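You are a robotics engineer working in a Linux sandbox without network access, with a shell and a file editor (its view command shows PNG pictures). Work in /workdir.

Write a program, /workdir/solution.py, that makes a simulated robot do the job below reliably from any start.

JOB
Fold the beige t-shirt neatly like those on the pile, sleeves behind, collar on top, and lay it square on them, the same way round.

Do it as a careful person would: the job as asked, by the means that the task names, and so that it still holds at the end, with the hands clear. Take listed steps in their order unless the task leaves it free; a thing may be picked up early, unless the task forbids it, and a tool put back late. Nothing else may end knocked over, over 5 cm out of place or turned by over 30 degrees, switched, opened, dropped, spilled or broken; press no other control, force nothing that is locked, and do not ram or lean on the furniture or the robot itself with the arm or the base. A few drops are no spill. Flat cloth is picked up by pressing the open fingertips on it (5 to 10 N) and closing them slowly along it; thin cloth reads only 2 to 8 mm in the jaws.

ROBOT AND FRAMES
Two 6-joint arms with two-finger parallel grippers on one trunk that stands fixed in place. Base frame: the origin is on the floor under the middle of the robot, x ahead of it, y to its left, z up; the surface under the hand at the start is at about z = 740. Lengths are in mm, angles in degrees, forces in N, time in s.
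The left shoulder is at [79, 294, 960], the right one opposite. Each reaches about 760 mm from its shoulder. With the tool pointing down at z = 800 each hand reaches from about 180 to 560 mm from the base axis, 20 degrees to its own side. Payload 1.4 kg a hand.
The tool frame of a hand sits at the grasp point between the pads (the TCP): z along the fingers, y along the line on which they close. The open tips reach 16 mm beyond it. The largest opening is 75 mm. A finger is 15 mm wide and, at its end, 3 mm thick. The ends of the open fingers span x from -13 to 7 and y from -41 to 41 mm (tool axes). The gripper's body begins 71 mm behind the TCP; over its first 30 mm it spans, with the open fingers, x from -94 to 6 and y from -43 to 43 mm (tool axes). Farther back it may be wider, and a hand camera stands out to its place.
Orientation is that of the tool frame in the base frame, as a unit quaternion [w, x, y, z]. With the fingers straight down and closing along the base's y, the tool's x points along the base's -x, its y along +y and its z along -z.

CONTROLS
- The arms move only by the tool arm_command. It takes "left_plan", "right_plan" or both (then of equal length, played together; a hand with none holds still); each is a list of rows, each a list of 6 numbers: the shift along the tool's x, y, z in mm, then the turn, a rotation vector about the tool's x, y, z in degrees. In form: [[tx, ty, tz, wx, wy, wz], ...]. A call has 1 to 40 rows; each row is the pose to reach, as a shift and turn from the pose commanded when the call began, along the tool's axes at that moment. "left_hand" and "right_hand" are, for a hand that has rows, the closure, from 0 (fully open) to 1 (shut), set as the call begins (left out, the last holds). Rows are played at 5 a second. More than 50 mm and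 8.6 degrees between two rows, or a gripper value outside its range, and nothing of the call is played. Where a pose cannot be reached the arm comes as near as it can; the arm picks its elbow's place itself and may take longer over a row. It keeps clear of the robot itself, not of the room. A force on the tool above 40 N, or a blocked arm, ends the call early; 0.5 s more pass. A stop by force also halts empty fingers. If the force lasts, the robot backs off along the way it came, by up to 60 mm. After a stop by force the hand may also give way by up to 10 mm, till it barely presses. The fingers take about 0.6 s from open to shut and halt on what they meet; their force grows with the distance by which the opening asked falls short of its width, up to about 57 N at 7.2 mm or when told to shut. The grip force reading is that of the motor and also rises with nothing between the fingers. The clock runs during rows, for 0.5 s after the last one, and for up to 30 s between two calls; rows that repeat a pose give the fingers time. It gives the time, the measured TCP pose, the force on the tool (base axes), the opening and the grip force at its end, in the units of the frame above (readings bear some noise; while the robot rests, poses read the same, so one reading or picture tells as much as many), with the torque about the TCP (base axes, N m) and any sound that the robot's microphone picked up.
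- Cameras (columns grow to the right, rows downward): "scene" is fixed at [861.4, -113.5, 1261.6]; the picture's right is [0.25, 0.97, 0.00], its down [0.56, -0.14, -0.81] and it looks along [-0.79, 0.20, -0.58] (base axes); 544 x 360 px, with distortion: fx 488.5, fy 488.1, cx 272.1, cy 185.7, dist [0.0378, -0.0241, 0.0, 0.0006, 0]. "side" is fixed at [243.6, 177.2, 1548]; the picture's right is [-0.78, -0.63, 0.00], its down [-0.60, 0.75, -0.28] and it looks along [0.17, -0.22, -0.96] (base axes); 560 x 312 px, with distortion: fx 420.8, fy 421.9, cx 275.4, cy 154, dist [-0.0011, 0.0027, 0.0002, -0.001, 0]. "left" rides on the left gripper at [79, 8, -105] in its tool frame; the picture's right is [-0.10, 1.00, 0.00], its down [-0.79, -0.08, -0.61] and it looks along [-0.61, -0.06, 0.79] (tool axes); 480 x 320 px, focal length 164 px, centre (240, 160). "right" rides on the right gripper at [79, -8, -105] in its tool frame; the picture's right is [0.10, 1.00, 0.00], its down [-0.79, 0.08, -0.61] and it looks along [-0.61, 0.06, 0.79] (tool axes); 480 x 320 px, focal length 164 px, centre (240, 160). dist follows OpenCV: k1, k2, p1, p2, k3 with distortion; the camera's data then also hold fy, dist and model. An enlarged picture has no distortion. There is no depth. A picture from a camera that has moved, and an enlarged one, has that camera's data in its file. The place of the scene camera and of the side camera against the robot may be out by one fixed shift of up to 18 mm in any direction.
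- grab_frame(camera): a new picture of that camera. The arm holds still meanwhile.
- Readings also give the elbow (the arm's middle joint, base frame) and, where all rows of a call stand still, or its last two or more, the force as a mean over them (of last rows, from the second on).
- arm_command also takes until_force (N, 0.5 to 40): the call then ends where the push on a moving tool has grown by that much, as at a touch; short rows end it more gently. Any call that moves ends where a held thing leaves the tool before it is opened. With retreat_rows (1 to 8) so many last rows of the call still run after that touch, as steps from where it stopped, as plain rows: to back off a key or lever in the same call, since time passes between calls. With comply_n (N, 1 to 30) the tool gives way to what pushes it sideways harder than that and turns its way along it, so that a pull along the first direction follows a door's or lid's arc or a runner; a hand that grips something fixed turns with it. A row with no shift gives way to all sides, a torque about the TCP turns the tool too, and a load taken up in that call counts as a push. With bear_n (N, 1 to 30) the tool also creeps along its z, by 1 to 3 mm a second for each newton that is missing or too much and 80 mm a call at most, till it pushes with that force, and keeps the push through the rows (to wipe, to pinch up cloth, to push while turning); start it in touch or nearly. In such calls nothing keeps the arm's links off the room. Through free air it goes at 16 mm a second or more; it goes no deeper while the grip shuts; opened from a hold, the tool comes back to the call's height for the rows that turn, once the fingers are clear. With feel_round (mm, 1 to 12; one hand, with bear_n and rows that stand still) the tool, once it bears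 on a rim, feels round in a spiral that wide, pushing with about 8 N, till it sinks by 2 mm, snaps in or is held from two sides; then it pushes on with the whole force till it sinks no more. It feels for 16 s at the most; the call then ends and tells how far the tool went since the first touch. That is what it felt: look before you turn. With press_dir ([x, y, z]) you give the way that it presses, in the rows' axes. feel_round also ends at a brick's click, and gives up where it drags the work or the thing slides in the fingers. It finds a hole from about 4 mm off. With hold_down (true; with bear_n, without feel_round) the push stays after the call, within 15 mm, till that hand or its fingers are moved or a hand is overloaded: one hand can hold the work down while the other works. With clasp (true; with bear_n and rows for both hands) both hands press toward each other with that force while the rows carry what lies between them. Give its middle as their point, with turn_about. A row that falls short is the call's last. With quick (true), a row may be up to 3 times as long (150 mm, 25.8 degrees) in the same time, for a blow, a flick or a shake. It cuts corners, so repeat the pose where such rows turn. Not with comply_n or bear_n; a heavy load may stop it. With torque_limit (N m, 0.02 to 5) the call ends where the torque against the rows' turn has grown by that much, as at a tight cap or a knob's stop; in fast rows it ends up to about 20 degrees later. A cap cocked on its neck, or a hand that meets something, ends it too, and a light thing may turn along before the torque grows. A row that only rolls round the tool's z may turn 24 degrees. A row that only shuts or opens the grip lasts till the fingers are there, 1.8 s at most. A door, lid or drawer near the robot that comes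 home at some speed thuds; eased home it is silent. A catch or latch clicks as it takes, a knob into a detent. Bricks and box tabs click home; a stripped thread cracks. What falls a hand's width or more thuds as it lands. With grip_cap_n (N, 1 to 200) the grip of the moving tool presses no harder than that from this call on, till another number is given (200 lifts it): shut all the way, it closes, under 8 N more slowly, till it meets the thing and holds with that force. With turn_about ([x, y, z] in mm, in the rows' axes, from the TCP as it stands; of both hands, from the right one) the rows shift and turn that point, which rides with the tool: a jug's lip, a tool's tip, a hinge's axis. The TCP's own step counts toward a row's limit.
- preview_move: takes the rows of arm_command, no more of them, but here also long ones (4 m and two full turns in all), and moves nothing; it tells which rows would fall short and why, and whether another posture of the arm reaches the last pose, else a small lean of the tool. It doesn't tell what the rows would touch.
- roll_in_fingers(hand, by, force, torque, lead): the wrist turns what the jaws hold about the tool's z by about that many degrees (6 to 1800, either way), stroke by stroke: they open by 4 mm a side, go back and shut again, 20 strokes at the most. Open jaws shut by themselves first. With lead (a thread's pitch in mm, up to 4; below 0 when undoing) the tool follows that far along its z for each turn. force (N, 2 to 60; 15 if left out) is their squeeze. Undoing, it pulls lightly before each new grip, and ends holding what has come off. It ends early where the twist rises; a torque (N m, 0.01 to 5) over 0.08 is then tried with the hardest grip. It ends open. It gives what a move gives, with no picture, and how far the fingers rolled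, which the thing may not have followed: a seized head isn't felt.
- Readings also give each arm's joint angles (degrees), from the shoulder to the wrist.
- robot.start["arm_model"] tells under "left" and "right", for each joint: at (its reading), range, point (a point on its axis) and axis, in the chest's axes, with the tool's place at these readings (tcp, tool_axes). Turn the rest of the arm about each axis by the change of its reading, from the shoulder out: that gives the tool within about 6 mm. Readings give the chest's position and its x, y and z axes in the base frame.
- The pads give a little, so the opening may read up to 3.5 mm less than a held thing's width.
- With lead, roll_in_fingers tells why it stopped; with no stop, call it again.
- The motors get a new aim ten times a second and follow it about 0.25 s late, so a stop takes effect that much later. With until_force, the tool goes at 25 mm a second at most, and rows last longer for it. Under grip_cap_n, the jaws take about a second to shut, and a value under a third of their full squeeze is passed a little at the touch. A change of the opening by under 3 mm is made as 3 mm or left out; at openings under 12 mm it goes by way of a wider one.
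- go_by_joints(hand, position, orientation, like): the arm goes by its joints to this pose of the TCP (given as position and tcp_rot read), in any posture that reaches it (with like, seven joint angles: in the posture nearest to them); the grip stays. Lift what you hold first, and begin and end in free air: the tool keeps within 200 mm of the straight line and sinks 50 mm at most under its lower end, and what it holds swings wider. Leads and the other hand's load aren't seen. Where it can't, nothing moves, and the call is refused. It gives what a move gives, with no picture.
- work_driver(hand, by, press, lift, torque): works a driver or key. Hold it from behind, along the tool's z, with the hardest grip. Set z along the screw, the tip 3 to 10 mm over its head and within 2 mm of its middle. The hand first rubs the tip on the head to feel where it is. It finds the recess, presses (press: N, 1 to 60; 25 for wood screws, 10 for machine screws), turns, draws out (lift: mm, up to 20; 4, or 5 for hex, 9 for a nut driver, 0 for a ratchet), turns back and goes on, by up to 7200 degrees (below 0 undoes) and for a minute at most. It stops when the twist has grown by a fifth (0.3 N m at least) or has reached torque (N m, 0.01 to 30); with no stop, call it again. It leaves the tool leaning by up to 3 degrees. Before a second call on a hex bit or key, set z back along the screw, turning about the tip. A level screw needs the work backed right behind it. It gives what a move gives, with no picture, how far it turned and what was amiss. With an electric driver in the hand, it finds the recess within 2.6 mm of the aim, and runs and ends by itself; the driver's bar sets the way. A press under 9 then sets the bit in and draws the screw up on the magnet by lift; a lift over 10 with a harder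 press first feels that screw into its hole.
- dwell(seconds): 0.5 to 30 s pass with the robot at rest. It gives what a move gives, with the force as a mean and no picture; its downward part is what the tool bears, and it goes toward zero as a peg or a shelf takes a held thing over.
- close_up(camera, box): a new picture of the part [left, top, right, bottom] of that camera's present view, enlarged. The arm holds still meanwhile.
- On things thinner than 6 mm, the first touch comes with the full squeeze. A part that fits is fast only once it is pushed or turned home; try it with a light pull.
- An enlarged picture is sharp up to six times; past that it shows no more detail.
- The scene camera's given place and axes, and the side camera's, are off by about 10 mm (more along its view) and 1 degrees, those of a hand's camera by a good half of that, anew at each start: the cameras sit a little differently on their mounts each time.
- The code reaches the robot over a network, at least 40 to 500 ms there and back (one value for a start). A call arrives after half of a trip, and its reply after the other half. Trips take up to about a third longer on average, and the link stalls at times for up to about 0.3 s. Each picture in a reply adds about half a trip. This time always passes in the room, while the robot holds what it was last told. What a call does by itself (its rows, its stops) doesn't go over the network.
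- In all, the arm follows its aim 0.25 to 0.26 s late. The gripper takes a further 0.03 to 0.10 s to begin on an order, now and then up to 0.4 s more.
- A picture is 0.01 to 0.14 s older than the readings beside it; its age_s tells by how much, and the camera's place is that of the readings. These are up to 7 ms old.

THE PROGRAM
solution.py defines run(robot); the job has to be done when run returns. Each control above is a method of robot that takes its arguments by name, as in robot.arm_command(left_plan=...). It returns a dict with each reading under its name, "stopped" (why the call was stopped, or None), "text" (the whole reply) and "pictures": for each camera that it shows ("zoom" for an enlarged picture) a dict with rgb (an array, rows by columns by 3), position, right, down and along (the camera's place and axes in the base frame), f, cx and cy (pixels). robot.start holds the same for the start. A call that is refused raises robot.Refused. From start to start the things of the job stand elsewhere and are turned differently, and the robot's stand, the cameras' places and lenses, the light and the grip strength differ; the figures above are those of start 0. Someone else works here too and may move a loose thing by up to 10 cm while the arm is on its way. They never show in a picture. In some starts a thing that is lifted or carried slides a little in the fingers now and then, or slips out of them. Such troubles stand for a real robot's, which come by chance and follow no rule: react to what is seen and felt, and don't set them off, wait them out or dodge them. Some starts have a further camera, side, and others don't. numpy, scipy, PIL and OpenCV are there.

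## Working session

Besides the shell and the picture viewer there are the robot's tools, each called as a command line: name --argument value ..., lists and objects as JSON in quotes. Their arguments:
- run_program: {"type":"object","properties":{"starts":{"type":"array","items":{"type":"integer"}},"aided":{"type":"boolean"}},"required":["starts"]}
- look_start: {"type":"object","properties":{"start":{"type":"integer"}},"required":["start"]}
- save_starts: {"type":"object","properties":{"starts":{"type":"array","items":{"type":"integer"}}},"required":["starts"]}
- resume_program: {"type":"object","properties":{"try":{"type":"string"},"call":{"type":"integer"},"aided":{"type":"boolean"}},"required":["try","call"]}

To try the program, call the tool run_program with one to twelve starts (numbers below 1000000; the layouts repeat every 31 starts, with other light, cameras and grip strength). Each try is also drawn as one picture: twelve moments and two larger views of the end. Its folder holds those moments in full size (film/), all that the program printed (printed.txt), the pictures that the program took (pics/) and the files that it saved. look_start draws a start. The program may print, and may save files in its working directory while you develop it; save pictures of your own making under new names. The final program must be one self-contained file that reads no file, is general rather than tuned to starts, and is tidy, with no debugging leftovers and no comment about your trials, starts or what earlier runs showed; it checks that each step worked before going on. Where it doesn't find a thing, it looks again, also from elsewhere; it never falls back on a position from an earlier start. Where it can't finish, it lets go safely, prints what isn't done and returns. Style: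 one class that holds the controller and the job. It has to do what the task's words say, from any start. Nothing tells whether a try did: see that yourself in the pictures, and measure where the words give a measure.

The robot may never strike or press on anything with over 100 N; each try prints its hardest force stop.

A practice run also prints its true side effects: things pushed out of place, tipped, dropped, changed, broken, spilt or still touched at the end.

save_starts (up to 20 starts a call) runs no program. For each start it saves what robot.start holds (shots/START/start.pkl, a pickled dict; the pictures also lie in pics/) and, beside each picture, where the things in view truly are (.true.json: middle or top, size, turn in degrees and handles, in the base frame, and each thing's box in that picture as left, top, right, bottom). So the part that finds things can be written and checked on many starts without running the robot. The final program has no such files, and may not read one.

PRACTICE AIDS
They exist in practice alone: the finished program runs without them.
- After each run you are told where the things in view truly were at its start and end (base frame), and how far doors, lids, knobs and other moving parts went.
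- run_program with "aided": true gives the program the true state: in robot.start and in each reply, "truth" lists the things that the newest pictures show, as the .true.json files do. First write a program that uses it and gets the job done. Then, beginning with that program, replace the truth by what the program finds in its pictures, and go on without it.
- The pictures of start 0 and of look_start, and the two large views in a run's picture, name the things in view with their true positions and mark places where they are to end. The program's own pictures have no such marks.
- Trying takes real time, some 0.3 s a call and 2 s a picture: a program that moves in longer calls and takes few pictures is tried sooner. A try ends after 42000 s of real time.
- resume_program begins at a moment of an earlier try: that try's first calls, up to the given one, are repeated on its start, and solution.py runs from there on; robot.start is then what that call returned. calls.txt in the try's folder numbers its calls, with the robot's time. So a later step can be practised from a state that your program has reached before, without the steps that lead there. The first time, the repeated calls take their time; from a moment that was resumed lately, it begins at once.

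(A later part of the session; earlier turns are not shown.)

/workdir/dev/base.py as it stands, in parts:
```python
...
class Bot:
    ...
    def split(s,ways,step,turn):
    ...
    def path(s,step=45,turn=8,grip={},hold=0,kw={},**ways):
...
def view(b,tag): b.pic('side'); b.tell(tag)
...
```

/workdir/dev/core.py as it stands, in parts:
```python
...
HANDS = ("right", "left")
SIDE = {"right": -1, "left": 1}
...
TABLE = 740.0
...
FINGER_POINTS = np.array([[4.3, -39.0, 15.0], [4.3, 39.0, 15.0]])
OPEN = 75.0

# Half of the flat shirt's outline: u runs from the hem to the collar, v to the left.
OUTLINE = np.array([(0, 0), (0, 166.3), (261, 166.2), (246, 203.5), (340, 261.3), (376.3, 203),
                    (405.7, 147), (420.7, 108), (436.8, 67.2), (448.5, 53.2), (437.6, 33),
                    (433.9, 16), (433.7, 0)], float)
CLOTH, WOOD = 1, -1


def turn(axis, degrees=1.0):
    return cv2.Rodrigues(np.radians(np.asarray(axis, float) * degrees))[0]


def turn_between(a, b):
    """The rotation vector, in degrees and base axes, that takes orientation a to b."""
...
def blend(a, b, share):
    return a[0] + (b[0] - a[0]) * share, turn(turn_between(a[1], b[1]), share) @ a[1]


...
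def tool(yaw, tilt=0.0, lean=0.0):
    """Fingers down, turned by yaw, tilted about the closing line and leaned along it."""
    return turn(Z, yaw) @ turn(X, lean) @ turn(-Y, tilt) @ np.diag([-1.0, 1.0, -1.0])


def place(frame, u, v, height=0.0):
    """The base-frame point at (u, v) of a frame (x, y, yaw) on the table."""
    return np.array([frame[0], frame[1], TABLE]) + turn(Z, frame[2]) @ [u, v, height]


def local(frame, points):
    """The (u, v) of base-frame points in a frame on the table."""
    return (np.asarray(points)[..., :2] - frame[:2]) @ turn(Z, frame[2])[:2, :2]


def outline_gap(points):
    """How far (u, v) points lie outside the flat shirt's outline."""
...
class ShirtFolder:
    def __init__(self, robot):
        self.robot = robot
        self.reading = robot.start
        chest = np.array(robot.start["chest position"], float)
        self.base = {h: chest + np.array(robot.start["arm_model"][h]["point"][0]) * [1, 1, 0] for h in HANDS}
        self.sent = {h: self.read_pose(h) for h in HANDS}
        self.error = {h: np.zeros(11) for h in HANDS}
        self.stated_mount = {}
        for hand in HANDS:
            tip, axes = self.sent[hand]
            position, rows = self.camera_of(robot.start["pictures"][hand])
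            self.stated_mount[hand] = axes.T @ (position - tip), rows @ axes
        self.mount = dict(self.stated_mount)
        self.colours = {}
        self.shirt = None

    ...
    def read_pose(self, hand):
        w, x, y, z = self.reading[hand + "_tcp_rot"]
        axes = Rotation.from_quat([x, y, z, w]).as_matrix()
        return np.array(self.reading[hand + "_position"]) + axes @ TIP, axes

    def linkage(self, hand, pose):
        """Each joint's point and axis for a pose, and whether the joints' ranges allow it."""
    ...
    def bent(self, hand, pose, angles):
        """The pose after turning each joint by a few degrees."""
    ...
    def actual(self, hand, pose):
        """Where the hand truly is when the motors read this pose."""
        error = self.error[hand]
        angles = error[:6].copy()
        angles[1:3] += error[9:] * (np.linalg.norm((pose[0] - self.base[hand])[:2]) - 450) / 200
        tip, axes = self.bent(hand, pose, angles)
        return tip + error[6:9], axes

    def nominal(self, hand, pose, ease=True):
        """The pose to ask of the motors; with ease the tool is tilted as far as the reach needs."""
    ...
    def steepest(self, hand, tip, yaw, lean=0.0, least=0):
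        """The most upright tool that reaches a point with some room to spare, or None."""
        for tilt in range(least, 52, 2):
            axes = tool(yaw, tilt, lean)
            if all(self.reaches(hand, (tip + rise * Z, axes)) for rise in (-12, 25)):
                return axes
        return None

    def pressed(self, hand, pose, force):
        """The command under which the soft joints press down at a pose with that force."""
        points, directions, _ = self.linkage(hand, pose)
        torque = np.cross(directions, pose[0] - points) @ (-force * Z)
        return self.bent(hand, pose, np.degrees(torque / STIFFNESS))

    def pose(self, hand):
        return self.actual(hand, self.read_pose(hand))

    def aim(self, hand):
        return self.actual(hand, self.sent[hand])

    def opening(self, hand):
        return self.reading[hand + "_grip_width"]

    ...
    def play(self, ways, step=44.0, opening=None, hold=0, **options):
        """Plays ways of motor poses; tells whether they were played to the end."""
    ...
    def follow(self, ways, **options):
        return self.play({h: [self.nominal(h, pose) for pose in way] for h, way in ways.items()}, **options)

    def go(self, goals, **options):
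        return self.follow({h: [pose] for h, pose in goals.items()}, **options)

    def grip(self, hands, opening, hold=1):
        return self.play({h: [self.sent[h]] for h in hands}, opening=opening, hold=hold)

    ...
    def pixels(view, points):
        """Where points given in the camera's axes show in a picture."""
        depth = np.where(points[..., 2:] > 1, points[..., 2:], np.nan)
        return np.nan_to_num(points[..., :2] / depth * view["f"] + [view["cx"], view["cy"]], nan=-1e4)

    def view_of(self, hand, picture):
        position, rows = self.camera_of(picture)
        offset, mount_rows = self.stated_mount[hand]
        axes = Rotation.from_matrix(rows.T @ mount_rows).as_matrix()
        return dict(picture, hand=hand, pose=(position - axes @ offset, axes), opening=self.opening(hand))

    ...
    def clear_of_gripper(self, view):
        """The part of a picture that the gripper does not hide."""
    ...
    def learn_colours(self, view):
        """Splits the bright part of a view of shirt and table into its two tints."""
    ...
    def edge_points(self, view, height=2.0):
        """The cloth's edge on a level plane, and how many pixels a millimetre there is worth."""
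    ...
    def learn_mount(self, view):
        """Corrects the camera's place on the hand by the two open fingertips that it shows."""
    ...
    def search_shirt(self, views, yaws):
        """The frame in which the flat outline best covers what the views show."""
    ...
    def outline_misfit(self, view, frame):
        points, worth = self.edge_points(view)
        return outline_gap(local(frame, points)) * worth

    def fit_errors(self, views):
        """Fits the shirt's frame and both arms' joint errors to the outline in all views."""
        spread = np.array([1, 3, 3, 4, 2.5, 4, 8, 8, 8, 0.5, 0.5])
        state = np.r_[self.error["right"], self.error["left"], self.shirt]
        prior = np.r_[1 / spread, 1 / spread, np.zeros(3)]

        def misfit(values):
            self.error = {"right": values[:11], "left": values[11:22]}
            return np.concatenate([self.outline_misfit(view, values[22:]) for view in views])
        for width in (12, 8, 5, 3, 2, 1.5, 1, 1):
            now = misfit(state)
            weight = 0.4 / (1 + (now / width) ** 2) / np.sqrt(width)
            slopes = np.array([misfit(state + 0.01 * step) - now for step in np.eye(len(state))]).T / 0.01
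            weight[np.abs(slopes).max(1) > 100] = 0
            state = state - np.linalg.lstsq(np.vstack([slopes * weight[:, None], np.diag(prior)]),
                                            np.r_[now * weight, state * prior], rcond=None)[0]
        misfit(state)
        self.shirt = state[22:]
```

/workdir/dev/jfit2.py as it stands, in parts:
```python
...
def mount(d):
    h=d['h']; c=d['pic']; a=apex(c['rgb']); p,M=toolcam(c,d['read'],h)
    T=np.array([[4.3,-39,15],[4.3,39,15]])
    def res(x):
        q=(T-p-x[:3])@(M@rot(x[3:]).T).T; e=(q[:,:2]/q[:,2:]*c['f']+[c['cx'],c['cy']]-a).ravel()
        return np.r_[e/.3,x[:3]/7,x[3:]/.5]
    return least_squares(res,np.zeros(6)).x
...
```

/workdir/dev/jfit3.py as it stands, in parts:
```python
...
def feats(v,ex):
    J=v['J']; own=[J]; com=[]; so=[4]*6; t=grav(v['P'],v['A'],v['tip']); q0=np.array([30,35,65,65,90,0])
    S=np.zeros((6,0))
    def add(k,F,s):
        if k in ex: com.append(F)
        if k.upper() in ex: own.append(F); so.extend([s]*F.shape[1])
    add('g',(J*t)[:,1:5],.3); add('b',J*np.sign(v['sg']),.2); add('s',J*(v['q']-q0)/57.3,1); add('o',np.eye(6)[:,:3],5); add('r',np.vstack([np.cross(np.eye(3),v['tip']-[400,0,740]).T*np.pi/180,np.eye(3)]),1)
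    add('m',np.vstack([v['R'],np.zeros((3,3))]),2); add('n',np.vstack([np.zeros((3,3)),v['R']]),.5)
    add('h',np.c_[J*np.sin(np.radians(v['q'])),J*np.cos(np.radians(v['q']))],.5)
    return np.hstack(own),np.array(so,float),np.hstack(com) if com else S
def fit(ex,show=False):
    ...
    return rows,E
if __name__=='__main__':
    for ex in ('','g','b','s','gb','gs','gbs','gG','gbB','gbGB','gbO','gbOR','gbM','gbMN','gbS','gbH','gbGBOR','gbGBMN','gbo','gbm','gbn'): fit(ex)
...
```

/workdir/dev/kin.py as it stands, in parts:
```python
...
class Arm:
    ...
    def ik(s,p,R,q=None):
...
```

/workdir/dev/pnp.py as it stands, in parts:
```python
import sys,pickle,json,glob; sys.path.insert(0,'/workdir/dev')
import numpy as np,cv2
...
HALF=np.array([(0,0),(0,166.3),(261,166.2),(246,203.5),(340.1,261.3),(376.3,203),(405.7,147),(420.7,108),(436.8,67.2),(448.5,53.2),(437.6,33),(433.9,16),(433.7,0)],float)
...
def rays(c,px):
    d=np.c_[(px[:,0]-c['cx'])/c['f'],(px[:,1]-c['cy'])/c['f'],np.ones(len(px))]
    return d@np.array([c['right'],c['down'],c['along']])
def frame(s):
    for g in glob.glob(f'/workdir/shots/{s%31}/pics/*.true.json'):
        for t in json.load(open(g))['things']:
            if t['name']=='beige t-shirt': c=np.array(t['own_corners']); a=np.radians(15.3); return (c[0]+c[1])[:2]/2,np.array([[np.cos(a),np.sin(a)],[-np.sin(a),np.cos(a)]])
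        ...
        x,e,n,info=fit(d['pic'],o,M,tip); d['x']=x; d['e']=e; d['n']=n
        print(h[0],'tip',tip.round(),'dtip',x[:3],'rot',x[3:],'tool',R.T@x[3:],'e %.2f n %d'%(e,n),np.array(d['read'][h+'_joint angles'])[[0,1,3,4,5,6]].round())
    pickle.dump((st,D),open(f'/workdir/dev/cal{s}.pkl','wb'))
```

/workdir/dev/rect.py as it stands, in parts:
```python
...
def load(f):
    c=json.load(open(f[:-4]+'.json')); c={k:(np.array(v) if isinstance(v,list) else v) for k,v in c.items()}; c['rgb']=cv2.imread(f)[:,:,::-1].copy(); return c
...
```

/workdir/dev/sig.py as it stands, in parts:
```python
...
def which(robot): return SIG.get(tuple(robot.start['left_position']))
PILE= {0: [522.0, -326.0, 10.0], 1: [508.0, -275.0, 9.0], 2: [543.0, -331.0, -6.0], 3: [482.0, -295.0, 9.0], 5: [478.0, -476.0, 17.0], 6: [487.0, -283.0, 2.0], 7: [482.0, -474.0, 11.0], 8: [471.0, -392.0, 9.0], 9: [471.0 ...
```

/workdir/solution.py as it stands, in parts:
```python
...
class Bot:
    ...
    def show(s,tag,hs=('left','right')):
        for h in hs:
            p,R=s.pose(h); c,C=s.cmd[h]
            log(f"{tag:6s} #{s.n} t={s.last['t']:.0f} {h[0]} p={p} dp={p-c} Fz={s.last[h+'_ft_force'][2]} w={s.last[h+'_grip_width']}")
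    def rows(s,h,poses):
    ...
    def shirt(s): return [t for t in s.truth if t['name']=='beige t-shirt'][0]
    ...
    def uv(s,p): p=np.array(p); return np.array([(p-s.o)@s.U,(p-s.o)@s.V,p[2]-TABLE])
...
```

```bash
cd /workdir && cat > dev/t2.py <<'E'
import sys,pickle,time; sys.path.insert(0,'/workdir/dev')
from core import *
np.set_printoptions(precision=1,suppress=True,linewidth=200)
class Rb: pass
class B(ShirtFolder):
    def camera(self,view):
        h=view['hand']; e=self.error[h]; pose=view['pose']; a=e[:6].copy(); a[1:3]+=e[9:11]*(np.linalg.norm((pose[0]-self.base[h])[:2])-450)/200
        a+=e[17:23]*view['sg']
        P,A,_=self.linkage(h,pose); lev=np.cross(A,pose[0]+pose[1]@[-30,0,-90]-P)@-Z/100; a[3:5]+=e[23:25]*lev[3:5]
        tip,axes=self.bent(h,pose,a); tip=tip+e[6:9]; o,R=self.mount[h]
        Q=turn(e[25:28]); tip=self.base[h]+Q@(tip-self.base[h]); axes=Q@axes
        tip=tip+axes@e[11:14]; axes=axes@turn(e[14:17])
        return tip+axes@o,R@axes.T
    def fit1(self,h,views,spread):
        idx=np.nonzero(spread)[0]; st=self.error[h][idx]; prior=1/spread[idx]
        def mis(v):
            self.error[h][idx]=v; return np.concatenate([self.outline_misfit(w,self.shirt) for w in views])
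        for width in (12,8,5,3,2,1.5,1,1,1,1):
            now=mis(st); w=0.4/np.sqrt(1+(now/width)**2)**1.5/np.sqrt(width); S=np.array([mis(st+.01*k)-now for k in np.eye(len(st))]).T/.01; w[np.abs(S).max(1)>100]=0
            st=st-np.linalg.lstsq(np.vstack([S*w[:,None],np.diag(prior)]),np.r_[now*w,st*prior],rcond=None)[0]
        mis(st)
import pnp
BS=[]
for s in (9,4,12,16):
    st,D=pickle.load(open(f'/workdir/dev/cal{s}.pkl','rb')); r=Rb(); r.start=st; b=B(r)
    V=[b.view_of(d['h'],d['pic']) for d in D]; prev=None
    for i,(v,d) in enumerate(zip(V,D)):
        q=np.array(d['read'][d['h']+'_joint angles'])[[0,1,3,4,5,6]]; v['sg']=np.tanh((q-prev)/1.) if i%16 else np.zeros(6); prev=q
    for k in (0,16): b.learn_colours(V[k])
    for h,k in (('right',0),('left',16)):
        m=np.median([x for x in (b.learn_mount(V[k+i]) for i in (0,1,8,15)) if x is not None],0); o,R=b.stated_mount[h]; b.mount[h]=(o+m[:3],R@turn(m[3:]).T)
    b.shirt=np.r_[pnp.frame(s)[0],15.3]; BS.append((s,b,V))
for ex in sys.argv[1].split(','):
    sp=np.zeros(28); sp[:11]=[1,3,3,4,2.5,4,20,20,20,.5,.5]
    if 't' in ex: sp[11:14]=5
    if 'r' in ex: sp[14:17]=.6
    if 'b' in ex: sp[17:23]=.2
    if 'w' in ex: sp[23:25]=1
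    if 'q' in ex: sp[25:27]=1
    tot=[]
    for s,b,V in BS:
        for h,k in (('right',0),('left',16)):
            b.error[h]=np.zeros(28); b.fit1(h,[V[k+i] for i in (0,1,12)],sp*(np.arange(28)<9)); b.fit1(h,[V[k+i] for i in (0,1,2,3,5,7,8,10,11,12,14)],sp)
            out=[]
            for v in V[k:k+16]:
                e=b.outline_misfit(v,b.shirt); p,w=b.edge_points(v); m=np.abs(e)<8; out.append(np.median(np.abs(e/w)[m]))
            tot.append(out)
            if len(sys.argv)>2: print(s,h,b.error[h][sp>0])
    print(ex,np.mean(tot).round(2),np.mean(tot,0),np.mean(tot,1))
E
time python3 dev/t2.py n,t,r,b,w,q,tr; python3 dev/t2.py trbw v
```

```text
n 1.78 [1.4 1.2 1.4 1.1 3.  1.3 4.4 1.1 1.9 1.6 1.4 1.3 2.6 2.2 1.3 1.4] [3.3 1.7 2.2 1.  1.1 2.2 1.4 1.4]
t 1.75 [1.3 1.  1.  1.1 2.8 1.7 4.8 1.2 1.3 1.6 0.5 1.2 3.2 2.7 1.2 1.4] [3.4 1.2 2.2 0.9 1.1 2.2 1.6 1.4]
r 1.74 [1.3 1.  1.  0.8 2.8 1.3 4.6 1.  1.2 1.2 1.2 1.4 3.3 2.7 1.6 1.4] [3.5 1.1 2.1 1.  1.1 2.2 1.6 1.4]
b 1.66 [1.4 1.  0.9 0.9 2.7 1.1 5.1 1.  1.  1.9 1.3 1.  2.1 2.2 0.7 2.3] [3.4 1.5 2.1 0.9 0.9 1.8 1.6 1.1]
w 1.72 [1.2 0.9 1.3 1.  3.2 1.2 4.4 1.1 1.6 1.7 1.3 1.2 2.5 2.  1.4 1.5] [2.9 1.5 2.3 1.  1.1 2.2 1.6 1.3]
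q 1.64 [1.3 1.3 1.3 1.  2.6 0.9 4.1 0.9 1.7 1.8 1.4 1.1 2.4 2.1 0.9 1.6] [3.2 1.7 1.9 0.9 1.  1.9 1.3 1.3]
tr 1.73 [1.2 1.  0.9 1.  2.8 1.2 4.8 1.2 1.1 1.4 0.5 1.3 3.4 3.  1.5 1.4] [3.4 1.1 2.  1.  1.1 2.2 1.7 1.4]
9 right [-0.5  3.8 -2.7  5.  -3.6 -2.8  8.1  5.9 13.9 -1.3  1.2  6.   1.7  3.3 -0.4 -0.5 -0.1 -0.1 -0.1 -0.2 -0.2  0.3 -0.4  0.4 -1.5]
9 left [-0.4 -0.7  1.1  1.4  0.7  2.6 11.3 -2.4 -1.5  0.   0.1  1.8 -0.5  1.  -0.1  0.5  0.1  0.2  0.1 -0.  -0.1 -0.1  0.1  1.  -0.3]
4 right [-0.   1.4 -1.   4.  -1.5 -2.4 11.7  4.7  6.4 -1.2  1.2  3.8  0.9  4.9  0.6 -0.8 -0.1 -0.1  0.1  0.  -0.1  0.3 -0.2  0.7 -0.2]
4 left [-0.8 -0.7  1.4 -0.2  2.   4.3  3.7 -6.6  2.   0.2  0.3  0.6  1.1  3.2 -0.1 -0.   0.1  0.1  0.1  0.  -0.  -0.2  0.   0.2 -0.4]
12 right [-0.2 -0.7  1.6  0.9  0.4  3.7  9.  -1.6 -0.4 -0.3  0.6  0.4 -0.2  1.   0.1  0.   0.1 -0.1 -0.   0.  -0.1  0.1  0.   0.4 -0.7]
12 left [-0.8  0.7  1.2  2.4  0.7  2.8 19.1  1.6  9.2 -0.6  0.6  2.  -0.   3.2 -0.3 -0.3  0.1  0.2  0.  -0.1 -0.1 -0.1 -0.1  0.5 -0.4]
16 right [-0.4 -1.7  3.2 -2.6  0.8  4.2 -1.3  1.2 -0.1 -0.1  0.4  0.8 -1.2 -0.3 -0.1  0.1  0.1 -0.  -0.2 -0.1 -0.   0.1  0.1  0.9 -1.4]
16 left [ 0.4 -0.9  2.8 -1.  -0.8  1.5  7.7 -1.8  4.5  0.1  0.2  0.9 -0.3 -0.2  0.  -0.4  0.   0.2 -0.1 -0.1 -0.2 -0.1  0.   0.2  0.5]
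trbw 1.48 [1.3 0.8 0.8 0.9 2.4 1.  4.5 1.  0.7 2.2 0.4 0.6 2.1 2.5 0.7 1.9] [2.9 0.8 1.6 0.8 1.  1.7 2.1 1. ]
real	1m26.878s
user	2m37.808s
sys	0m0.635s
```

```bash
cd /workdir && python3 - <<'E'
import re
s=open('dev/jfit3.py').read()
s=s.replace("    return np.hstack(own)","""    add('p',np.vstack([J[:3],np.zeros((3,6))]),2); add('q',np.vstack([(J*t)[:3,1:4],np.zeros((3,3))]),.3)
    d=(v['tip']-[450,0,900])/200
    add('l',np.vstack([np.kron(np.eye(3),d),np.zeros((3,9))]),5)
    add('a',np.eye(6)[:,3:],2)
    return np.hstack(own)""")
s=s[:s.index("if __name__")]+"""
for ex in ('O','gO','gOG','gOP','gOPG','gOPGQ','gOL','gOLG','gOA','gOPM','gOLM','gOLMN','gbOLMN','gbOPGMN'): fit(ex)
fit('gOP',True); fit('gOL',True)
"""
open('dev/jfit3.py','w').write(s)
E
python3 dev/jfit3.py
```

```text
O        chi 9.0 rms [3.18 2.72 3.83 0.54 0.8  0.48] common []
gO       chi 6.8 rms [3.13 2.59 3.14 0.5  0.64 0.5 ] common [ 0.16 -0.42  0.78 -0.26]
gOG      chi 5.9 rms [2.99 2.45 2.99 0.46 0.62 0.5 ] common [ 0.16 -0.43  0.77 -0.22]
gOP      chi 6.4 rms [2.89 2.37 3.33 0.5  0.61 0.51] common [ 0.1  -0.46  0.89 -0.32]
gOPG     chi 5.5 rms [2.78 2.43 3.13 0.47 0.6  0.51] common [ 0.09 -0.48  0.92 -0.34]
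gOPGQ    chi 4.9 rms [2.57 2.29 2.81 0.47 0.57 0.51] common [ 0.1  -0.11  0.61 -0.33]
gOL      chi 4.5 rms [1.99 2.5  2.8  0.5  0.57 0.49] common [ 0.06 -0.3   0.66 -0.7 ]
gOLG     chi 4.4 rms [2.04 2.46 2.83 0.48 0.57 0.49] common [ 0.06 -0.3   0.73 -0.79]
gOA      chi 5.7 rms [2.41 2.24 3.36 0.46 0.54 0.54] common [ 0.07 -0.47  0.83 -0.41]
gOPM     chi 5.4 rms [2.79 2.66 3.31 0.49 0.6  0.51] common [ 0.09 -0.47  0.94 -0.24]
gOLM     chi 4.2 rms [2.05 2.59 2.98 0.5  0.59 0.5 ] common [ 0.01 -0.19  0.73 -0.15]
gOLMN    chi 3.8 rms [1.98 2.42 2.95 0.45 0.58 0.49] common [ 0.01 -0.18  0.74 -0.11]
gbOLMN   chi 3.1 rms [1.9  2.32 2.91 0.41 0.57 0.46] common [ 0.06 -0.33  0.67  0.35 -0.14 -0.02  0.07 -0.03 -0.06 -0.01]
gbOPGMN  chi 4.4 rms [2.57 2.43 3.21 0.42 0.6  0.47] common [ 0.09 -0.41  0.85  0.37 -0.15 -0.02  0.02 -0.05 -0.09  0.03]
gOP      chi 6.4 rms [2.89 2.37 3.33 0.5  0.61 0.51] common [ 0.1  -0.46  0.89 -0.32]
    (9, 'right') [ 0.97  1.44 -0.43  6.01  2.95 -1.86 13.66 11.31  0.6  -1.93  0.24 -0.23  1.38  0.53  0.22]
    (9, 'left') [ 0.41 -1.09  1.95  2.45  0.72 -2.7  11.95 -3.03 -8.73 -0.24 -0.43  0.33  0.46 -0.5   1.64]
    (4, 'right') [-1.    0.29  0.95  3.92  1.54 -3.51 12.81  4.85 -2.9   1.61 -0.2  -0.04  0.71  1.03  0.49]
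    (4, 'left') [ 1.17 -0.82  2.04  0.67  1.98 -4.1   5.38 -7.25 -2.44 -0.71 -0.23  0.49  0.15 -0.75 -1.01]
    (12, 'right') [-0.55 -1.62  3.04  1.53 -0.26  3.45 12.58  4.79 -3.1   0.32 -0.39  0.77  0.4   0.48 -0.86]
    (12, 'left') [ 0.89 -0.74  2.53  3.73  0.82 -2.83 21.74 -2.88 -4.29 -0.52 -0.53  0.28  0.58 -0.    0.9 ]
    (16, 'right') [-0.56 -1.99  3.2  -0.7  -0.97  4.29  5.42  1.06 -2.32  0.06 -0.26  1.04  0.06 -1.15 -0.57]
    (16, 'left') [ 0.13 -1.87  3.4   0.4  -0.81 -1.07 12.51 -6.33  1.18 -0.99 -0.17  1.15  0.4  -0.16 -0.1 ]
gOL      chi 4.5 rms [1.99 2.5  2.8  0.5  0.57 0.49] common [ 0.06 -0.3   0.66 -0.7 ]
    (9, 'right') [-0.27  0.16  0.36  5.9   2.76 -3.12 11.12  0.03 -2.92 -9.31 -1.39  3.34 -4.08 -5.28  6.78 -1.34  1.85 -4.72]
    (9, 'left') [ 1.05 -0.61  3.47  0.38  0.88 -2.   12.46  2.49  3.66 -3.03 -1.04 -5.8   3.38 -0.97  0.59 -0.79  0.52 -2.55]
    (4, 'right') [-0.39  0.64 -1.16  5.18  1.76 -2.9   4.38  3.62 -8.33 -2.07 -2.42  5.62  3.24 -4.04  7.49  0.18 -2.15 -5.59]
    (4, 'left') [ 1.25 -0.53  1.84  0.25  2.14 -4.01  5.   -1.6  -1.88 -0.44 -1.65  1.3   2.21 -2.31 -1.83 -1.37  2.11 -2.07]
    (12, 'right') [-0.31 -0.48  1.29  1.8  -0.13  3.64  7.12 -1.4  -3.23 -0.65  1.65  1.8   1.63 -3.36  3.13  0.29 -1.42 -1.6 ]
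    (12, 'left') [ 1.06  0.74  0.24  4.07  1.16 -2.52 16.37  7.07 -1.57 -1.66 -2.9   0.84  0.31 -5.38 -5.67  1.94  1.33 -4.04]
    (16, 'right') [-0.73 -1.87  3.47 -1.37 -0.91  4.11 -1.22  2.91 -3.53 -2.42 -0.53  2.1   0.31 -2.39  1.5  -0.84 -3.08 -1.38]
    (16, 'left') [ -0.05  -2.14   1.49   2.05  -0.85  -1.31  10.72   4.27 -14.25   1.28  -2.54   9.13   0.51  -4.01  -3.51  -4.02   1.72  -0.  ]
```

```bash
cd /workdir && cat > dev/t.py <<'E'
import sys,pickle,glob,json; sys.path.insert(0,'/workdir/dev')
from core import *
from sig import PILE
import pnp
np.set_printoptions(precision=0,suppress=True,linewidth=200)
for s in range(31):
    f=np.r_[pnp.frame(s)[0],15.3]; p=np.array(PILE[s],float)
    C=np.array([local(f,place(p,a*114.5,b*94.5)) for a,b in((-1,1),(1,1),(1,-1),(-1,-1))])
    rb=np.array([60,-300.]); r=lambda q:int(np.linalg.norm(q[:2]-rb))
    print(s,f[:2],'pile L edge near',C[0],'far',C[1],'rel yaw %.0f'%(p[2]-15.3),'r cuff',r(place(f,332,-246)),'end',r(place(f,335,60)),'pile near/far r',r(place(p,-114,0)),r(place(p,114,0)),'bearing %.0f'%np.degrees(np.arctan2(p[1]+300,p[0]-60)))
E
python3 dev/t.py; grep -il "pushed\|moved" runs/00[5-7]*/*.txt | head; ls runs/007_start0 runs/007_start*/ | head -30
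```

```text
0 [271.  -8.] pile L edge near [  53. -269.] far [ 281. -290.] rel yaw -5 r cuff 613 end 679 pile near/far r 352 574 bearing -3
1 [271.  63.] pile L edge near [  36. -282.] far [ 264. -307.] rel yaw -6 r cuff 633 end 726 pile near/far r 335 562 bearing 3
2 [271.  -8.] pile L edge near [ 105. -254.] far [ 318. -337.] rel yaw -21 r cuff 613 end 679 pile near/far r 370 597 bearing -4
3 [235.  28.] pile L edge near [  50. -270.] far [ 277. -295.] rel yaw -6 r cuff 587 end 676 pile near/far r 309 535 bearing 1
4 [ 235. -114.] pile L edge near [  92. -318.] far [ 308. -393.] rel yaw -19 r cuff 561 end 585 pile near/far r 390 604 bearing -24
5 [ 235. -114.] pile L edge near [  21. -323.] far [ 250. -316.] rel yaw 2 r cuff 561 end 585 pile near/far r 373 545 bearing -23
6 [235.  98.] pile L edge near [  53. -316.] far [ 276. -369.] rel yaw -13 r cuff 612 end 727 pile near/far r 313 541 bearing 2
7 [ 235. -114.] pile L edge near [  36. -310.] far [ 264. -327.] rel yaw -4 r cuff 561 end 585 pile near/far r 366 555 bearing -22
8 [235. -43.] pile L edge near [  32. -292.] far [ 260. -318.] rel yaw -6 r cuff 570 end 628 pile near/far r 317 528 bearing -13
9 [235. -43.] pile L edge near [  42. -282.] far [ 267. -327.] rel yaw -11 r cuff 570 end 628 pile near/far r 312 531 bearing -12
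10 [235. -43.] pile L edge near [  34. -266.] far [ 261. -299.] rel yaw -8 r cuff 570 end 628 pile near/far r 301 519 bearing -10
11 [271.  -8.] pile L edge near [  14. -284.] far [ 243. -270.] rel yaw 4 r cuff 613 end 679 pile near/far r 337 546 bearing -4
12 [271.  -8.] pile L edge near [  14. -314.] far [ 242. -299.] rel yaw 4 r cuff 613 end 679 pile near/far r 351 554 bearing -8
13 [ 235. -114.] pile L edge near [  39. -311.] far [ 266. -276.] rel yaw 9 r cuff 561 end 585 pile near/far r 383 550 bearing -18
14 [235. -43.] pile L edge near [  22. -284.] far [ 251. -281.] rel yaw 1 r cuff 570 end 628 pile near/far r 314 518 bearing -10
15 [235. -43.] pile L edge near [  52. -336.] far [ 275. -286.] rel yaw 13 r cuff 570 end 628 pile near/far r 383 560 bearing -10
16 [306.  28.] pile L edge near [  42. -310.] far [ 268. -351.] rel yaw -10 r cuff 655 end 728 pile near/far r 381 605 bearing -5
17 [235.  28.] pile L edge near [  23. -332.] far [ 248. -289.] rel yaw 11 r cuff 587 end 676 pile near/far r 334 532 bearing -3
18 [ 235. -114.] pile L edge near [  55. -292.] far [ 280. -333.] rel yaw -10 r cuff 561 end 585 pile near/far r 358 562 bearing -21
19 [271.  -8.] pile L edge near [  54. -322.] far [ 283. -311.] rel yaw 3 r cuff 613 end 679 pile near/far r 388 594 bearing -7
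20 [235.  28.] pile L edge near [  56. -305.] far [ 283. -335.] rel yaw -7 r cuff 587 end 676 pile near/far r 326 549 bearing -4
21 [235. -43.] pile L edge near [  58. -268.] far [ 282. -317.] rel yaw -12 r cuff 570 end 628 pile near/far r 317 539 bearing -10
22 [ 235. -114.] pile L edge near [  45. -317.] far [ 263. -385.] rel yaw -17 r cuff 561 end 585 pile near/far r 360 567 bearing -27
23 [ 235. -114.] pile L edge near [ 146. -299.] far [ 353. -397.] rel yaw -25 r cuff 561 end 585 pile near/far r 409 634 bearing -20
24 [271.  -8.] pile L edge near [  34. -291.] far [ 262. -317.] rel yaw -6 r cuff 613 end 679 pile near/far r 344 562 bearing -7
25 [306.  28.] pile L edge near [  31. -286.] far [ 259. -267.] rel yaw 5 r cuff 655 end 728 pile near/far r 384 600 bearing 1
26 [235. -43.] pile L edge near [  32. -291.] far [ 260. -308.] rel yaw -4 r cuff 570 end 628 pile near/far r 319 528 bearing -12
27 [271.  -8.] pile L edge near [ 107. -311.] far [ 331. -360.] rel yaw -12 r cuff 613 end 679 pile near/far r 408 632 bearing -8
28 [235. -43.] pile L edge near [  84. -314.] far [ 310. -347.] rel yaw -8 r cuff 570 end 628 pile near/far r 370 584 bearing -13
29 [271.  -8.] pile L edge near [  14. -299.] far [ 243. -289.] rel yaw 3 r cuff 613 end 679 pile near/far r 343 550 bearing -6
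30 [ 235. -114.] pile L edge near [  34. -336.] far [ 256. -282.] rel yaw 14 r cuff 561 end 585 pile near/far r 402 550 bearing -19
runs/007_start0:
calls.txt
film
film.png
log.txt
pics
printed.txt
solution.py

runs/007_start0/:
calls.txt
film
film.png
log.txt
pics
printed.txt
solution.py

runs/007_start12/:
calls.txt
film
film.png
log.txt
pics
printed.txt
solution.py

runs/007_start24/:
calls.txt
film
```

```bash
cd /workdir && python3 - <<'E'
s=open('dev/core.py').read()
s=s.replace("self.error = {h: np.zeros(11) for h in HANDS}","self.error = {h: np.zeros(len(ERROR_SPREAD)) for h in HANDS}")
s=s.replace("""        angles[1:3] += error[9:] * (np.linalg.norm((pose[0] - self.base[hand])[:2]) - 450) / 200
        tip, axes = self.bent(hand, pose, angles)
        return tip + error[6:9], axes
""","""        angles[1:3] += error[6:8] * (np.linalg.norm((pose[0] - self.base[hand])[:2]) - 450) / 200
        tip, axes = self.bent(hand, pose, angles)
        return tip + error[8:].reshape(3, 4) @ np.r_[1, (pose[0] - [450, 0, 880]) / 200], axes
""")
s=s.replace("""OPEN = 75.0
""","""OPEN = 75.0
# What an arm's readings may be off by: joint zeros and sag (degrees), and a linear field of shifts (mm).
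ERROR_SPREAD = np.r_[1, 3, 3, 4, 2.5, 4, 0.7, 0.7, np.tile([10, 3, 3, 3], 3)]
""")
a=s.index("    def fit_errors"); s=s[:a]+'''    def fit_errors(self, views):
        """Fits the shirt's frame and both arms' errors to the outline in all views."""
        count = len(ERROR_SPREAD)
        state = np.r_[self.error["right"], self.error["left"], self.shirt]
        prior = np.r_[1 / ERROR_SPREAD, 1 / ERROR_SPREAD, np.zeros(3)]

        def misfit(values):
            self.error = {"right": values[:count], "left": values[count:-3]}
            return np.concatenate([self.outline_misfit(view, values[-3:]) for view in views])
        for width in (12, 8, 5, 3, 2, 1.5, 1, 1):
            now = misfit(state)
            weight = 0.4 / (1 + (now / width) ** 2) ** 0.75 / np.sqrt(width)
            slopes = np.array([misfit(state + 0.01 * step) - now for step in np.eye(len(state))]).T / 0.01
            weight[np.abs(slopes).max(1) > 100] = 0
            state = state - np.linalg.lstsq(np.vstack([slopes * weight[:, None], np.diag(prior)]),
                                            np.r_[now * weight, state * prior], rcond=None)[0]
        misfit(state)
        self.shirt = state[-3:]

    def agreement(self, view, frame):
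        """The share of the cloth's edge near the outline that lies on it."""
        points, worth = self.edge_points(view)
        gap = np.abs(outline_gap(local(frame, points)))
        return (gap * worth < 2.5).sum() / max((gap < 30).sum(), 40)

    def over(self, hand, u, v, height, yaw=0.0, tilt=0.0):
        """A pose over the shirt; v and yaw count outward, to the hand's own side."""
        return place(self.shirt, u, SIDE[hand] * v, height), tool(self.shirt[2] + SIDE[hand] * yaw, tilt)

    def parked(self, hand):
        return np.array([260.0, SIDE[hand] * 400.0, 960.0]), tool(0)

    def calibrate(self):
        for spot in ((330, 150), (400, 120), (300, 300)):
            self.go({h: (np.array([spot[0], SIDE[h] * spot[1] + 20, 980.0]), tool(10)) for h in HANDS}, opening=OPEN)
            views = [self.snap(h) for h in HANDS]
            for view in views:
                self.learn_colours(view)
            self.shirt = self.search_shirt(views, range(-180, 180, 6))
            self.go({h: self.parked(h) for h in HANDS})
            views, mounts = [], {}
            for hand in HANDS:
                for pose in WIDE_VIEWS:
                    self.go({hand: self.over(hand, *pose)})
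                    views.append(self.snap(hand))
                self.go({hand: self.parked(hand)})
                self.learn_colours(views[-len(WIDE_VIEWS)])
                mounts = [m for m in map(self.learn_mount, views[-len(WIDE_VIEWS):]) if m is not None]
                change = np.median(mounts, axis=0) if mounts else np.zeros(6)
                offset, rows = self.stated_mount[hand]
                self.mount[hand] = offset + change[:3], rows @ turn(change[3:]).T
            self.shirt = self.search_shirt(views, self.shirt[2] + np.arange(-12, 13, 3))
            self.fit_errors(views)
            for hand in HANDS:
                for pose in NEAR_VIEWS:
                    self.go({hand: self.over(hand, *pose)})
                    views.append(self.snap(hand))
                self.go({hand: self.parked(hand)})
            self.fit_errors(views)
            self.note("calibrated", self.shirt, [round(self.agreement(v, self.shirt), 2) for v in views], self.error)
            if np.percentile([self.agreement(view, self.shirt) for view in views], 15) > 0.55:
                return views
            self.error = {h: np.zeros(len(ERROR_SPREAD)) for h in HANDS}
        raise RuntimeError("no t-shirt was found lying flat on the table")
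'''
s=s.replace("CLOTH, WOOD = 1, -1\n","""CLOTH, WOOD = 1, -1

# Poses over the shirt as (u, v outward, height, yaw outward, tilt).
WIDE_VIEWS = ((60, 120, 240, 0, 0), (150, 200, 240, -70, 0), (160, 60, 240, -20, 0), (100, 0, 200, 30, 0),
              (40, 80, 220, -90, 0))
NEAR_VIEWS = ((30, 100, 100, -90, 0), (40, 130, 110, 0, 0), (250, 120, 200, -50, 10), (320, 230, 120, -50, 0),
              (300, 210, 130, 20, 10), (290, 0, 170, 0, 20))
""")
open('dev/core.py','w').write(s)
E
cat > dev/job.py <<'E'

    def refit(self, views, keep, turning=True):
        """The shirt's frame fitted anew to those edge points whose (u, v) pass keep."""
        points, worth = map(np.concatenate, zip(*[self.edge_points(view) for view in views]))
        kept = keep(*local(self.shirt, points).T)
        points, worth, change = points[kept], worth[kept], np.zeros(3)

        def misfit(change):
            return np.r_[outline_gap(local(self.shirt + change, points)) * worth, change / [20, 20, 5 if turning else 0.02]]
        for width in (8, 3, 1):
            change = least_squares(misfit, change, loss="cauchy", f_scale=width).x
        return self.shirt + change, int((np.abs(misfit(change)) < 1.5).sum())

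    # Handling cloth

    def lag(self, hand):
        """How far, on the level, friction has left the hand from its aim."""
        return (self.read_pose(hand)[0] - self.sent[hand][0]) * [1, 1, 0]

    def hover(self, goals, opening):
        self.follow({h: [(tip + rise * Z, axes) for rise in (75, 50, 30)] for h, (tip, axes) in goals.items()}, opening=opening)

    def pinch(self, goals, force=9.0, slide=None):
        """Presses the open fingertips on the cloth from a hover and shuts them; gives the hands that hold it."""
        lags = {h: self.lag(h) for h in goals}
        down = {h: self.nominal(h, (tip - lags[h], axes)) for h, (tip, axes) in goals.items()}
        self.play({h: [(pose[0] + 14 * Z, pose[1]), pose, self.pressed(h, pose, force)] for h, pose in down.items()}, step=16)
        self.note("pressed", {h: (self.pose(h)[0] - goals[h][0], self.reading[h + "_ft_force"]) for h in goals})
        self.peek("pressed", goals)
        self.play({h: [(self.sent[h][0] + (slide[h] if slide else 0), self.sent[h][1])] for h in goals}, opening=0, hold=2)
        self.note("shut", {h: (self.pose(h)[0] - goals[h][0], self.opening(h)) for h in goals})
        self.peek("shut", goals)
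        return [h for h in goals if self.opening(h) > 0.6]

    def let_go(self, hands, opening=30, then=None):
        self.grip(hands, opening)
        ways = {}
        for hand in hands:
            tip, axes = self.aim(hand)
            ways[hand] = [(tip + 15 * Z - 25 * axes[:, 2], axes), (tip + 70 * Z - 55 * axes[:, 2], axes)]
            ways[hand] += [then[hand]] if then else []
        self.follow(ways)

    def fold_side(self, hand, end=(341, -49), arch=0.7, rise=15, slide=0, end_yaw=25):
        side, other = SIDE[hand], HANDS[hand == "right"]
        cuff = place(self.shirt, 332, side * 246)
        axes = self.steepest(hand, cuff, self.shirt[2] + side * 25)
        self.go({other: self.over(other, 90, 170, 240, -35), hand: (cuff + 110 * Z, axes)}, opening=OPEN)
        self.hover({hand: (cuff, axes)}, 36)
        near, count = self.refit([self.snap(hand)], lambda u, v: np.hypot(u - 332, v - side * 246) < 110, turning=False)
        self.note("near fit", near - self.shirt, count)
        cuff = place(near, 332, side * 246)
        body = (lambda u, v: (u > -25) & (u < 240) & (np.abs(v) < 200) & ((hand == "right") | (v > -60)))
        before, count = self.refit([self.snap(other)], body)
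        held = self.pinch({hand: (cuff, axes)}, slide={hand: -axes[:, 1] * side * slide})
        after, count2 = self.refit([self.snap(other)], body)
        self.note("watch", before - self.shirt, after - before, count, count2)
        self.shirt = self.shirt + after - before
        self.tell("pinched")
        if not held:
            raise RuntimeError("the sleeve was missed")
        start = self.pose(hand)[0] * [1, 1, 0] + TABLE * Z, axes
        goal = self.over(hand, end[0], end[1], rise, end_yaw)
        height = arch * np.linalg.norm(goal[0] - start[0]) / 2
        way = []
        for angle in np.linspace(0, np.pi, 9):
            tip, axes = blend(start, goal, (1 - np.cos(angle)) / 2)
            way.append((tip + Z * height * np.sin(angle), axes))
        self.follow({hand: way}, step=30)
        self.note("end", local(self.shirt, self.pose(hand)[0]), self.pose(hand)[0][2] - TABLE, self.opening(hand), self.pose(hand)[1][:, 2])
        self.peek("end", HANDS)
        self.let_go([hand], then={hand: self.over(hand, 270, 110, 200, -15)})
        views = [self.snap(h) for h in HANDS]
        self.shirt, count = self.refit(views, lambda u, v: (u > 425) & (np.abs(v) < 70) | (np.abs(u) < 20) & (np.abs(v) < 70) | (hand == "right") & (v > 100))
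        self.note("refit", self.shirt, count)
        self.tell("folded")
        self.picture(hand, views)
        return views
E
cat > dev/hooks.py <<'E'

import pickle,time
np.set_printoptions(precision=1,suppress=True,linewidth=220)
LOG=open('log.txt','w')
class Dev(ShirtFolder):
    n=0; truth=None; npic=0; peeks=True
    def note(s,*a): print(f"[{s.n} t={s.reading['t']:.0f}]",*a,file=LOG,flush=True)
    def command(s,**k):
        super().command(**k); s.n+=1; r=s.reading
        ex=[l for l in r['text'].split('\n') if not l.startswith(('left_','right_','chest','t:','left joints allow','right joints allow'))]
        if ex or r['stopped']: s.note('   ..',r['stopped'],ex)
    def grab(s,cam):
        r=s.robot.grab_frame(camera=cam); s.n+=1
        if 'truth' in r and any(t['name']=='beige t-shirt' for t in r['truth']): s.truth=r['truth']
        return r['pictures'][cam]
    def snap(s,hand): return s.view_of(hand,s.grab(hand))
    def save(s,name,rgb):
        s.npic+=1; cv2.imwrite(f'd{s.npic:02d}_{name}.png',rgb[:,:,::-1])
    def peek(s,tag,hands):
        if s.peeks:
            for h in hands: s.save(tag+'_'+h,s.grab(h)['rgb'])
    def tell(s,tag):
        if s.truth is None: return
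        T=[t for t in s.truth if t['name']=='beige t-shirt'][0]; f=lambda p:local(s.shirt,np.array(p)).round().astype(int).tolist()
        s.note('TRUTH',tag,'hemR,hemL,cuffL,cuffR',[f(p) for p in T['own_corners']],'neck',f(T['neck']),'top',T['top_z']-TABLE)
    def mosaic(s,views,frame,us,vs,height=5):
        grid=place(frame,0,0,height)+np.dstack(np.meshgrid(us,vs,indexing='ij'))@turn(Z,frame[2]).T[:2]
        im=np.zeros(grid.shape,np.uint8); best=np.zeros(grid.shape[:2])
        for v in views:
            p,R=s.camera(v); sp=np.float32(s.pixels(v,(grid-p)@R.T)-.5)
            ok=cv2.remap(np.float32(s.clear_of_gripper(v)),sp[...,0],sp[...,1],cv2.INTER_LINEAR)>.99; d=np.linalg.norm(grid-p,axis=2); w=ok*((p[2]-TABLE)/d)**4/d**2
            c=cv2.remap(v['rgb'],sp[...,0],sp[...,1],cv2.INTER_CUBIC); im[w>best]=c[w>best]; best=np.maximum(w,best)
        for i,u in enumerate(us):
            for j,v in enumerate(vs):
                if u%50==0 and v%50==0: cv2.circle(im,(j,i),1+(u==0 or v==0),(0,0,255),-1)
        return im
    def picture(s,tag,views):
        s.save('top_'+tag,s.mosaic(views,s.shirt,np.arange(480,-60,-1),np.arange(280,-200,-1)))
    def state(s): return {k:getattr(s,k) for k in ('sent','error','stated_mount','mount','colours','shirt','n')}
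def pick(robot,table,default=None): return table.get(which(robot),default)
E
cat > dev/e6.py <<'E'
def run(robot):
    b=Dev(robot)
    V=b.calibrate(); b.tell('start'); b.picture('flat',V)
    k=pick(robot,{0:{},25:{},6:dict(slide=12),9:dict(slide=12),5:dict(end_yaw=-15),12:dict(end_yaw=-15)})
    out=[V]
    for h in HANDS: out.append(b.fold_side(h,**k))
    pickle.dump((b.state(),out),open('state.pkl','wb'))
E
cat > dev/mk.sh <<'E'
cd /workdir && cat dev/core.py dev/job.py dev/sig.py dev/hooks.py dev/$1.py > solution.py && python3 -c "import ast;ast.parse(open('solution.py').read())"
E
sh dev/mk.sh e6
cat > dev/fake.py <<'E'
# kinematic stand-in for the robot, to catch exceptions and unreachable poses before a real run
import sys,pickle,os; sys.path.insert(0,'/workdir/dev'); sys.path.insert(0,'/workdir')
import numpy as np,cv2
from scipy.spatial.transform import Rotation as Rot
import pnp
from kin import Arm
class Fake:
    class Refused(Exception): pass
    def __init__(s,k):
        s.start=pickle.load(open(f'/workdir/shots/{k}/start.pkl','rb')); s.r=dict(s.start); s.o,s.M=pnp.frame(k); s.r['text']=''; s.r['stopped']=None
        s.p={};s.m={}; s.arm={h:Arm(s.start['arm_model'][h],np.array(s.start['chest position'])) for h in('left','right')}; s.q={h:None for h in s.arm}
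        for h in('left','right'):
            q=s.r[h+'_tcp_rot']; R=Rot.from_quat(q[1:]+q[:1]).as_matrix(); p=np.array(s.r[h+'_position']); s.p[h]=p,R; c=s.start['pictures'][h]
            s.m[h]=R.T@(c['position']-p),np.array([c['right'],c['down'],c['along']])@R
        poly=np.vstack([pnp.HALF,pnp.HALF[-2:0:-1]*[1,-1]]); s.G=np.zeros((1400,1400),np.uint8); cv2.fillPoly(s.G,[(poly[:,::-1]+[700,400]).astype(np.int32)],1)
    def arm_command(s,**k):
        s.r=dict(s.r); n=0
        for h in('left','right'):
            if h+'_plan' not in k: continue
            p,R=s.p[h]; last=np.zeros(6); n=len(k[h+'_plan']); assert n<=40
            for row in np.array(k[h+'_plan']):
                Q=Rot.from_rotvec(row[3:],degrees=True); assert np.linalg.norm(row[:3]-last[:3])<=50,('step',row,last); assert np.degrees((Q*Rot.from_rotvec(last[3:],degrees=True).inv()).magnitude())<=8.6,'turn'; last=row
                s.p[h]=p+R@row[:3],R@Q.as_matrix(); s.q[h],e=s.arm[h].ik(*s.p[h],s.q[h])
                if e>2: print('UNREACHABLE',h,s.p[h][0].round(),e.round(),s.q[h].round())
            s.r[h+'_position']=s.p[h][0].tolist(); q=Rot.from_matrix(s.p[h][1]).as_quat(); s.r[h+'_tcp_rot']=[q[3],*q[:3]]
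            if h+'_hand' in k: s.r[h+'_grip_width']=max(2,75*(1-k[h+'_hand']))
        s.r['t']+=n/5+.5; return s.r
    def grab_frame(s,camera):
        h=camera; p,R=s.p[h]; o,M=s.m[h]; M=M@R.T; c=dict(position=p+R@o,right=M[0],down=M[1],along=M[2],f=164.1,cx=240.,cy=160.)
        yy,xx=np.mgrid[0:320,0:480]; d=pnp.rays(c,np.c_[xx.ravel(),yy.ravel()]+.5); t=(742-c['position'][2])/np.minimum(d[:,2],-1e-3); uv=(c['position'][:2]+d[:,:2]*t[:,None]-s.o)@s.M.T
        m=s.G[np.clip(uv[:,0]+400,0,1399).astype(int),np.clip(uv[:,1]+700,0,1399).astype(int)].reshape(320,480,1)
        c['rgb']=np.where(m,[190,165,130],[150,100,60]).astype(np.uint8)
        for sg in(-1,1):
            q=(np.array([4.3,sg*39,15])-o)@s.m[h][1].T; x,y=q[:2]/q[2]*164.1+[240,160]; cv2.fillPoly(c['rgb'],[np.int32([[x,y],[x-sg*3,y+70],[x+sg*70,y+70]])],(30,30,30))
        return {'pictures':{h:c}}
if __name__=='__main__':
    os.makedirs('/tmp/fake',exist_ok=True); os.chdir('/tmp/fake'); import solution
    for k in sys.argv[1:]: solution.run(Fake(int(k)))
    print(open('log.txt').read()[-3000:])
E
time python3 dev/fake.py 25
```

```text
[1 t=1]    .. None ['']
[4 t=3]    .. None ['']
[5 t=5]    .. None ['']
[7 t=8]    .. None ['']
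[9 t=10]    .. None ['']
[11 t=11]    .. None ['']
[13 t=15]    .. None ['']
[15 t=18]    .. None ['']
[16 t=20]    .. None ['']
[18 t=22]    .. None ['']
[20 t=24]    .. None ['']
[22 t=26]    .. None ['']
[24 t=30]    .. None ['']
[26 t=32]    .. None ['']
[27 t=36]    .. None ['']
[29 t=39]    .. None ['']
[31 t=41]    .. None ['']
[33 t=42]    .. None ['']
[35 t=44]    .. None ['']
[37 t=46]    .. None ['']
[39 t=49]    .. None ['']
[40 t=52]    .. None ['']
[42 t=54]    .. None ['']
[44 t=56]    .. None ['']
[46 t=58]    .. None ['']
[48 t=60]    .. None ['']
[50 t=61]    .. None ['']
[52 t=64]    .. None ['']
[52 t=64] calibrated [306.7  27.7  15.4] [np.float64(1.0), np.float64(1.0), np.float64(1.0), np.float64(1.0), np.float64(1.0), np.float64(1.0), np.float64(1.0), np.float64(1.0), np.float64(1.0), np.float64(1.0), np.float64(1.0), np.float64(1.0), np.float64(1.0), np.float64(1.0), np.float64(1.0), np.float64(1.0), np.float64(1.0), np.float64(1.0), np.float64(1.0), np.float64(1.0), np.float64(1.0), np.float64(1.0)] {'right': array([ 0.1, -0.4,  0.4, -0. , -0. ,  0.1,  0. , -0. ,  1.3, -0.9, -0.4, -0.1,  0.7, -0.8, -0.8, -0.2, -0.7, -0.3, -0.6, -0. ]), 'left': array([ 0.1,  0. , -0.2,  0.1,  0.3,  0.2,  0. ,  0. , -1.3,  0. ,  0.7,  0.2, -0.8,  0.1, -0.8, -0.7, -0.5,  0.3,  0.5, -0.3])}
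[53 t=67]    .. None ['']
[54 t=68]    .. None ['']
[55 t=68] near fit [ 0.7 -0.1 -0. ] 214
[57 t=70]    .. None ['']
[57 t=70] pressed {'right': (array([-41.5, -10.7, -59.2]), [0.8, 0.4, 0.6])}
[59 t=71]    .. None ['']
[59 t=71] shut {'right': (array([-41.5, -10.7, -59.2]), 2)}
[61 t=71] watch [0.1 0.1 0. ] [0. 0. 0.] 205 205
[62 t=75]    .. None ['']
[62 t=75] end [341.  49.] 15.000002954672027 2 [ 0.7  0.5 -0.5]
[65 t=76]    .. None ['']
[66 t=79]    .. None ['']
[68 t=79] refit [306.7  27.9  15.3] 372
[69 t=81]    .. None ['']
[70 t=82]    .. None ['']
[71 t=82] near fit [0.1 0.1 0. ] 121
[73 t=84]    .. None ['']
[73 t=84] pressed {'left': (array([-14.4,  -0.1, -27.2]), [0.3, 0.5, 0.0])}
[75 t=85]    .. None ['']
[75 t=85] shut {'left': (array([-14.4,  -0.1, -27.2]), 2)}
[77 t=85] watch [ 0.3 -0.2  0.1] [0. 0. 0.] 108 108
[78 t=89]    .. None ['']
[78 t=89] end [341. -49.] 15.000007600178606 2 [ 0.5 -0.2 -0.9]
[81 t=89]    .. None ['']
[82 t=92]    .. None ['']
[84 t=92] refit [307.1  26.5  15.5] 74

real	0m9.093s
user	0m11.730s
sys	0m0.675s
```

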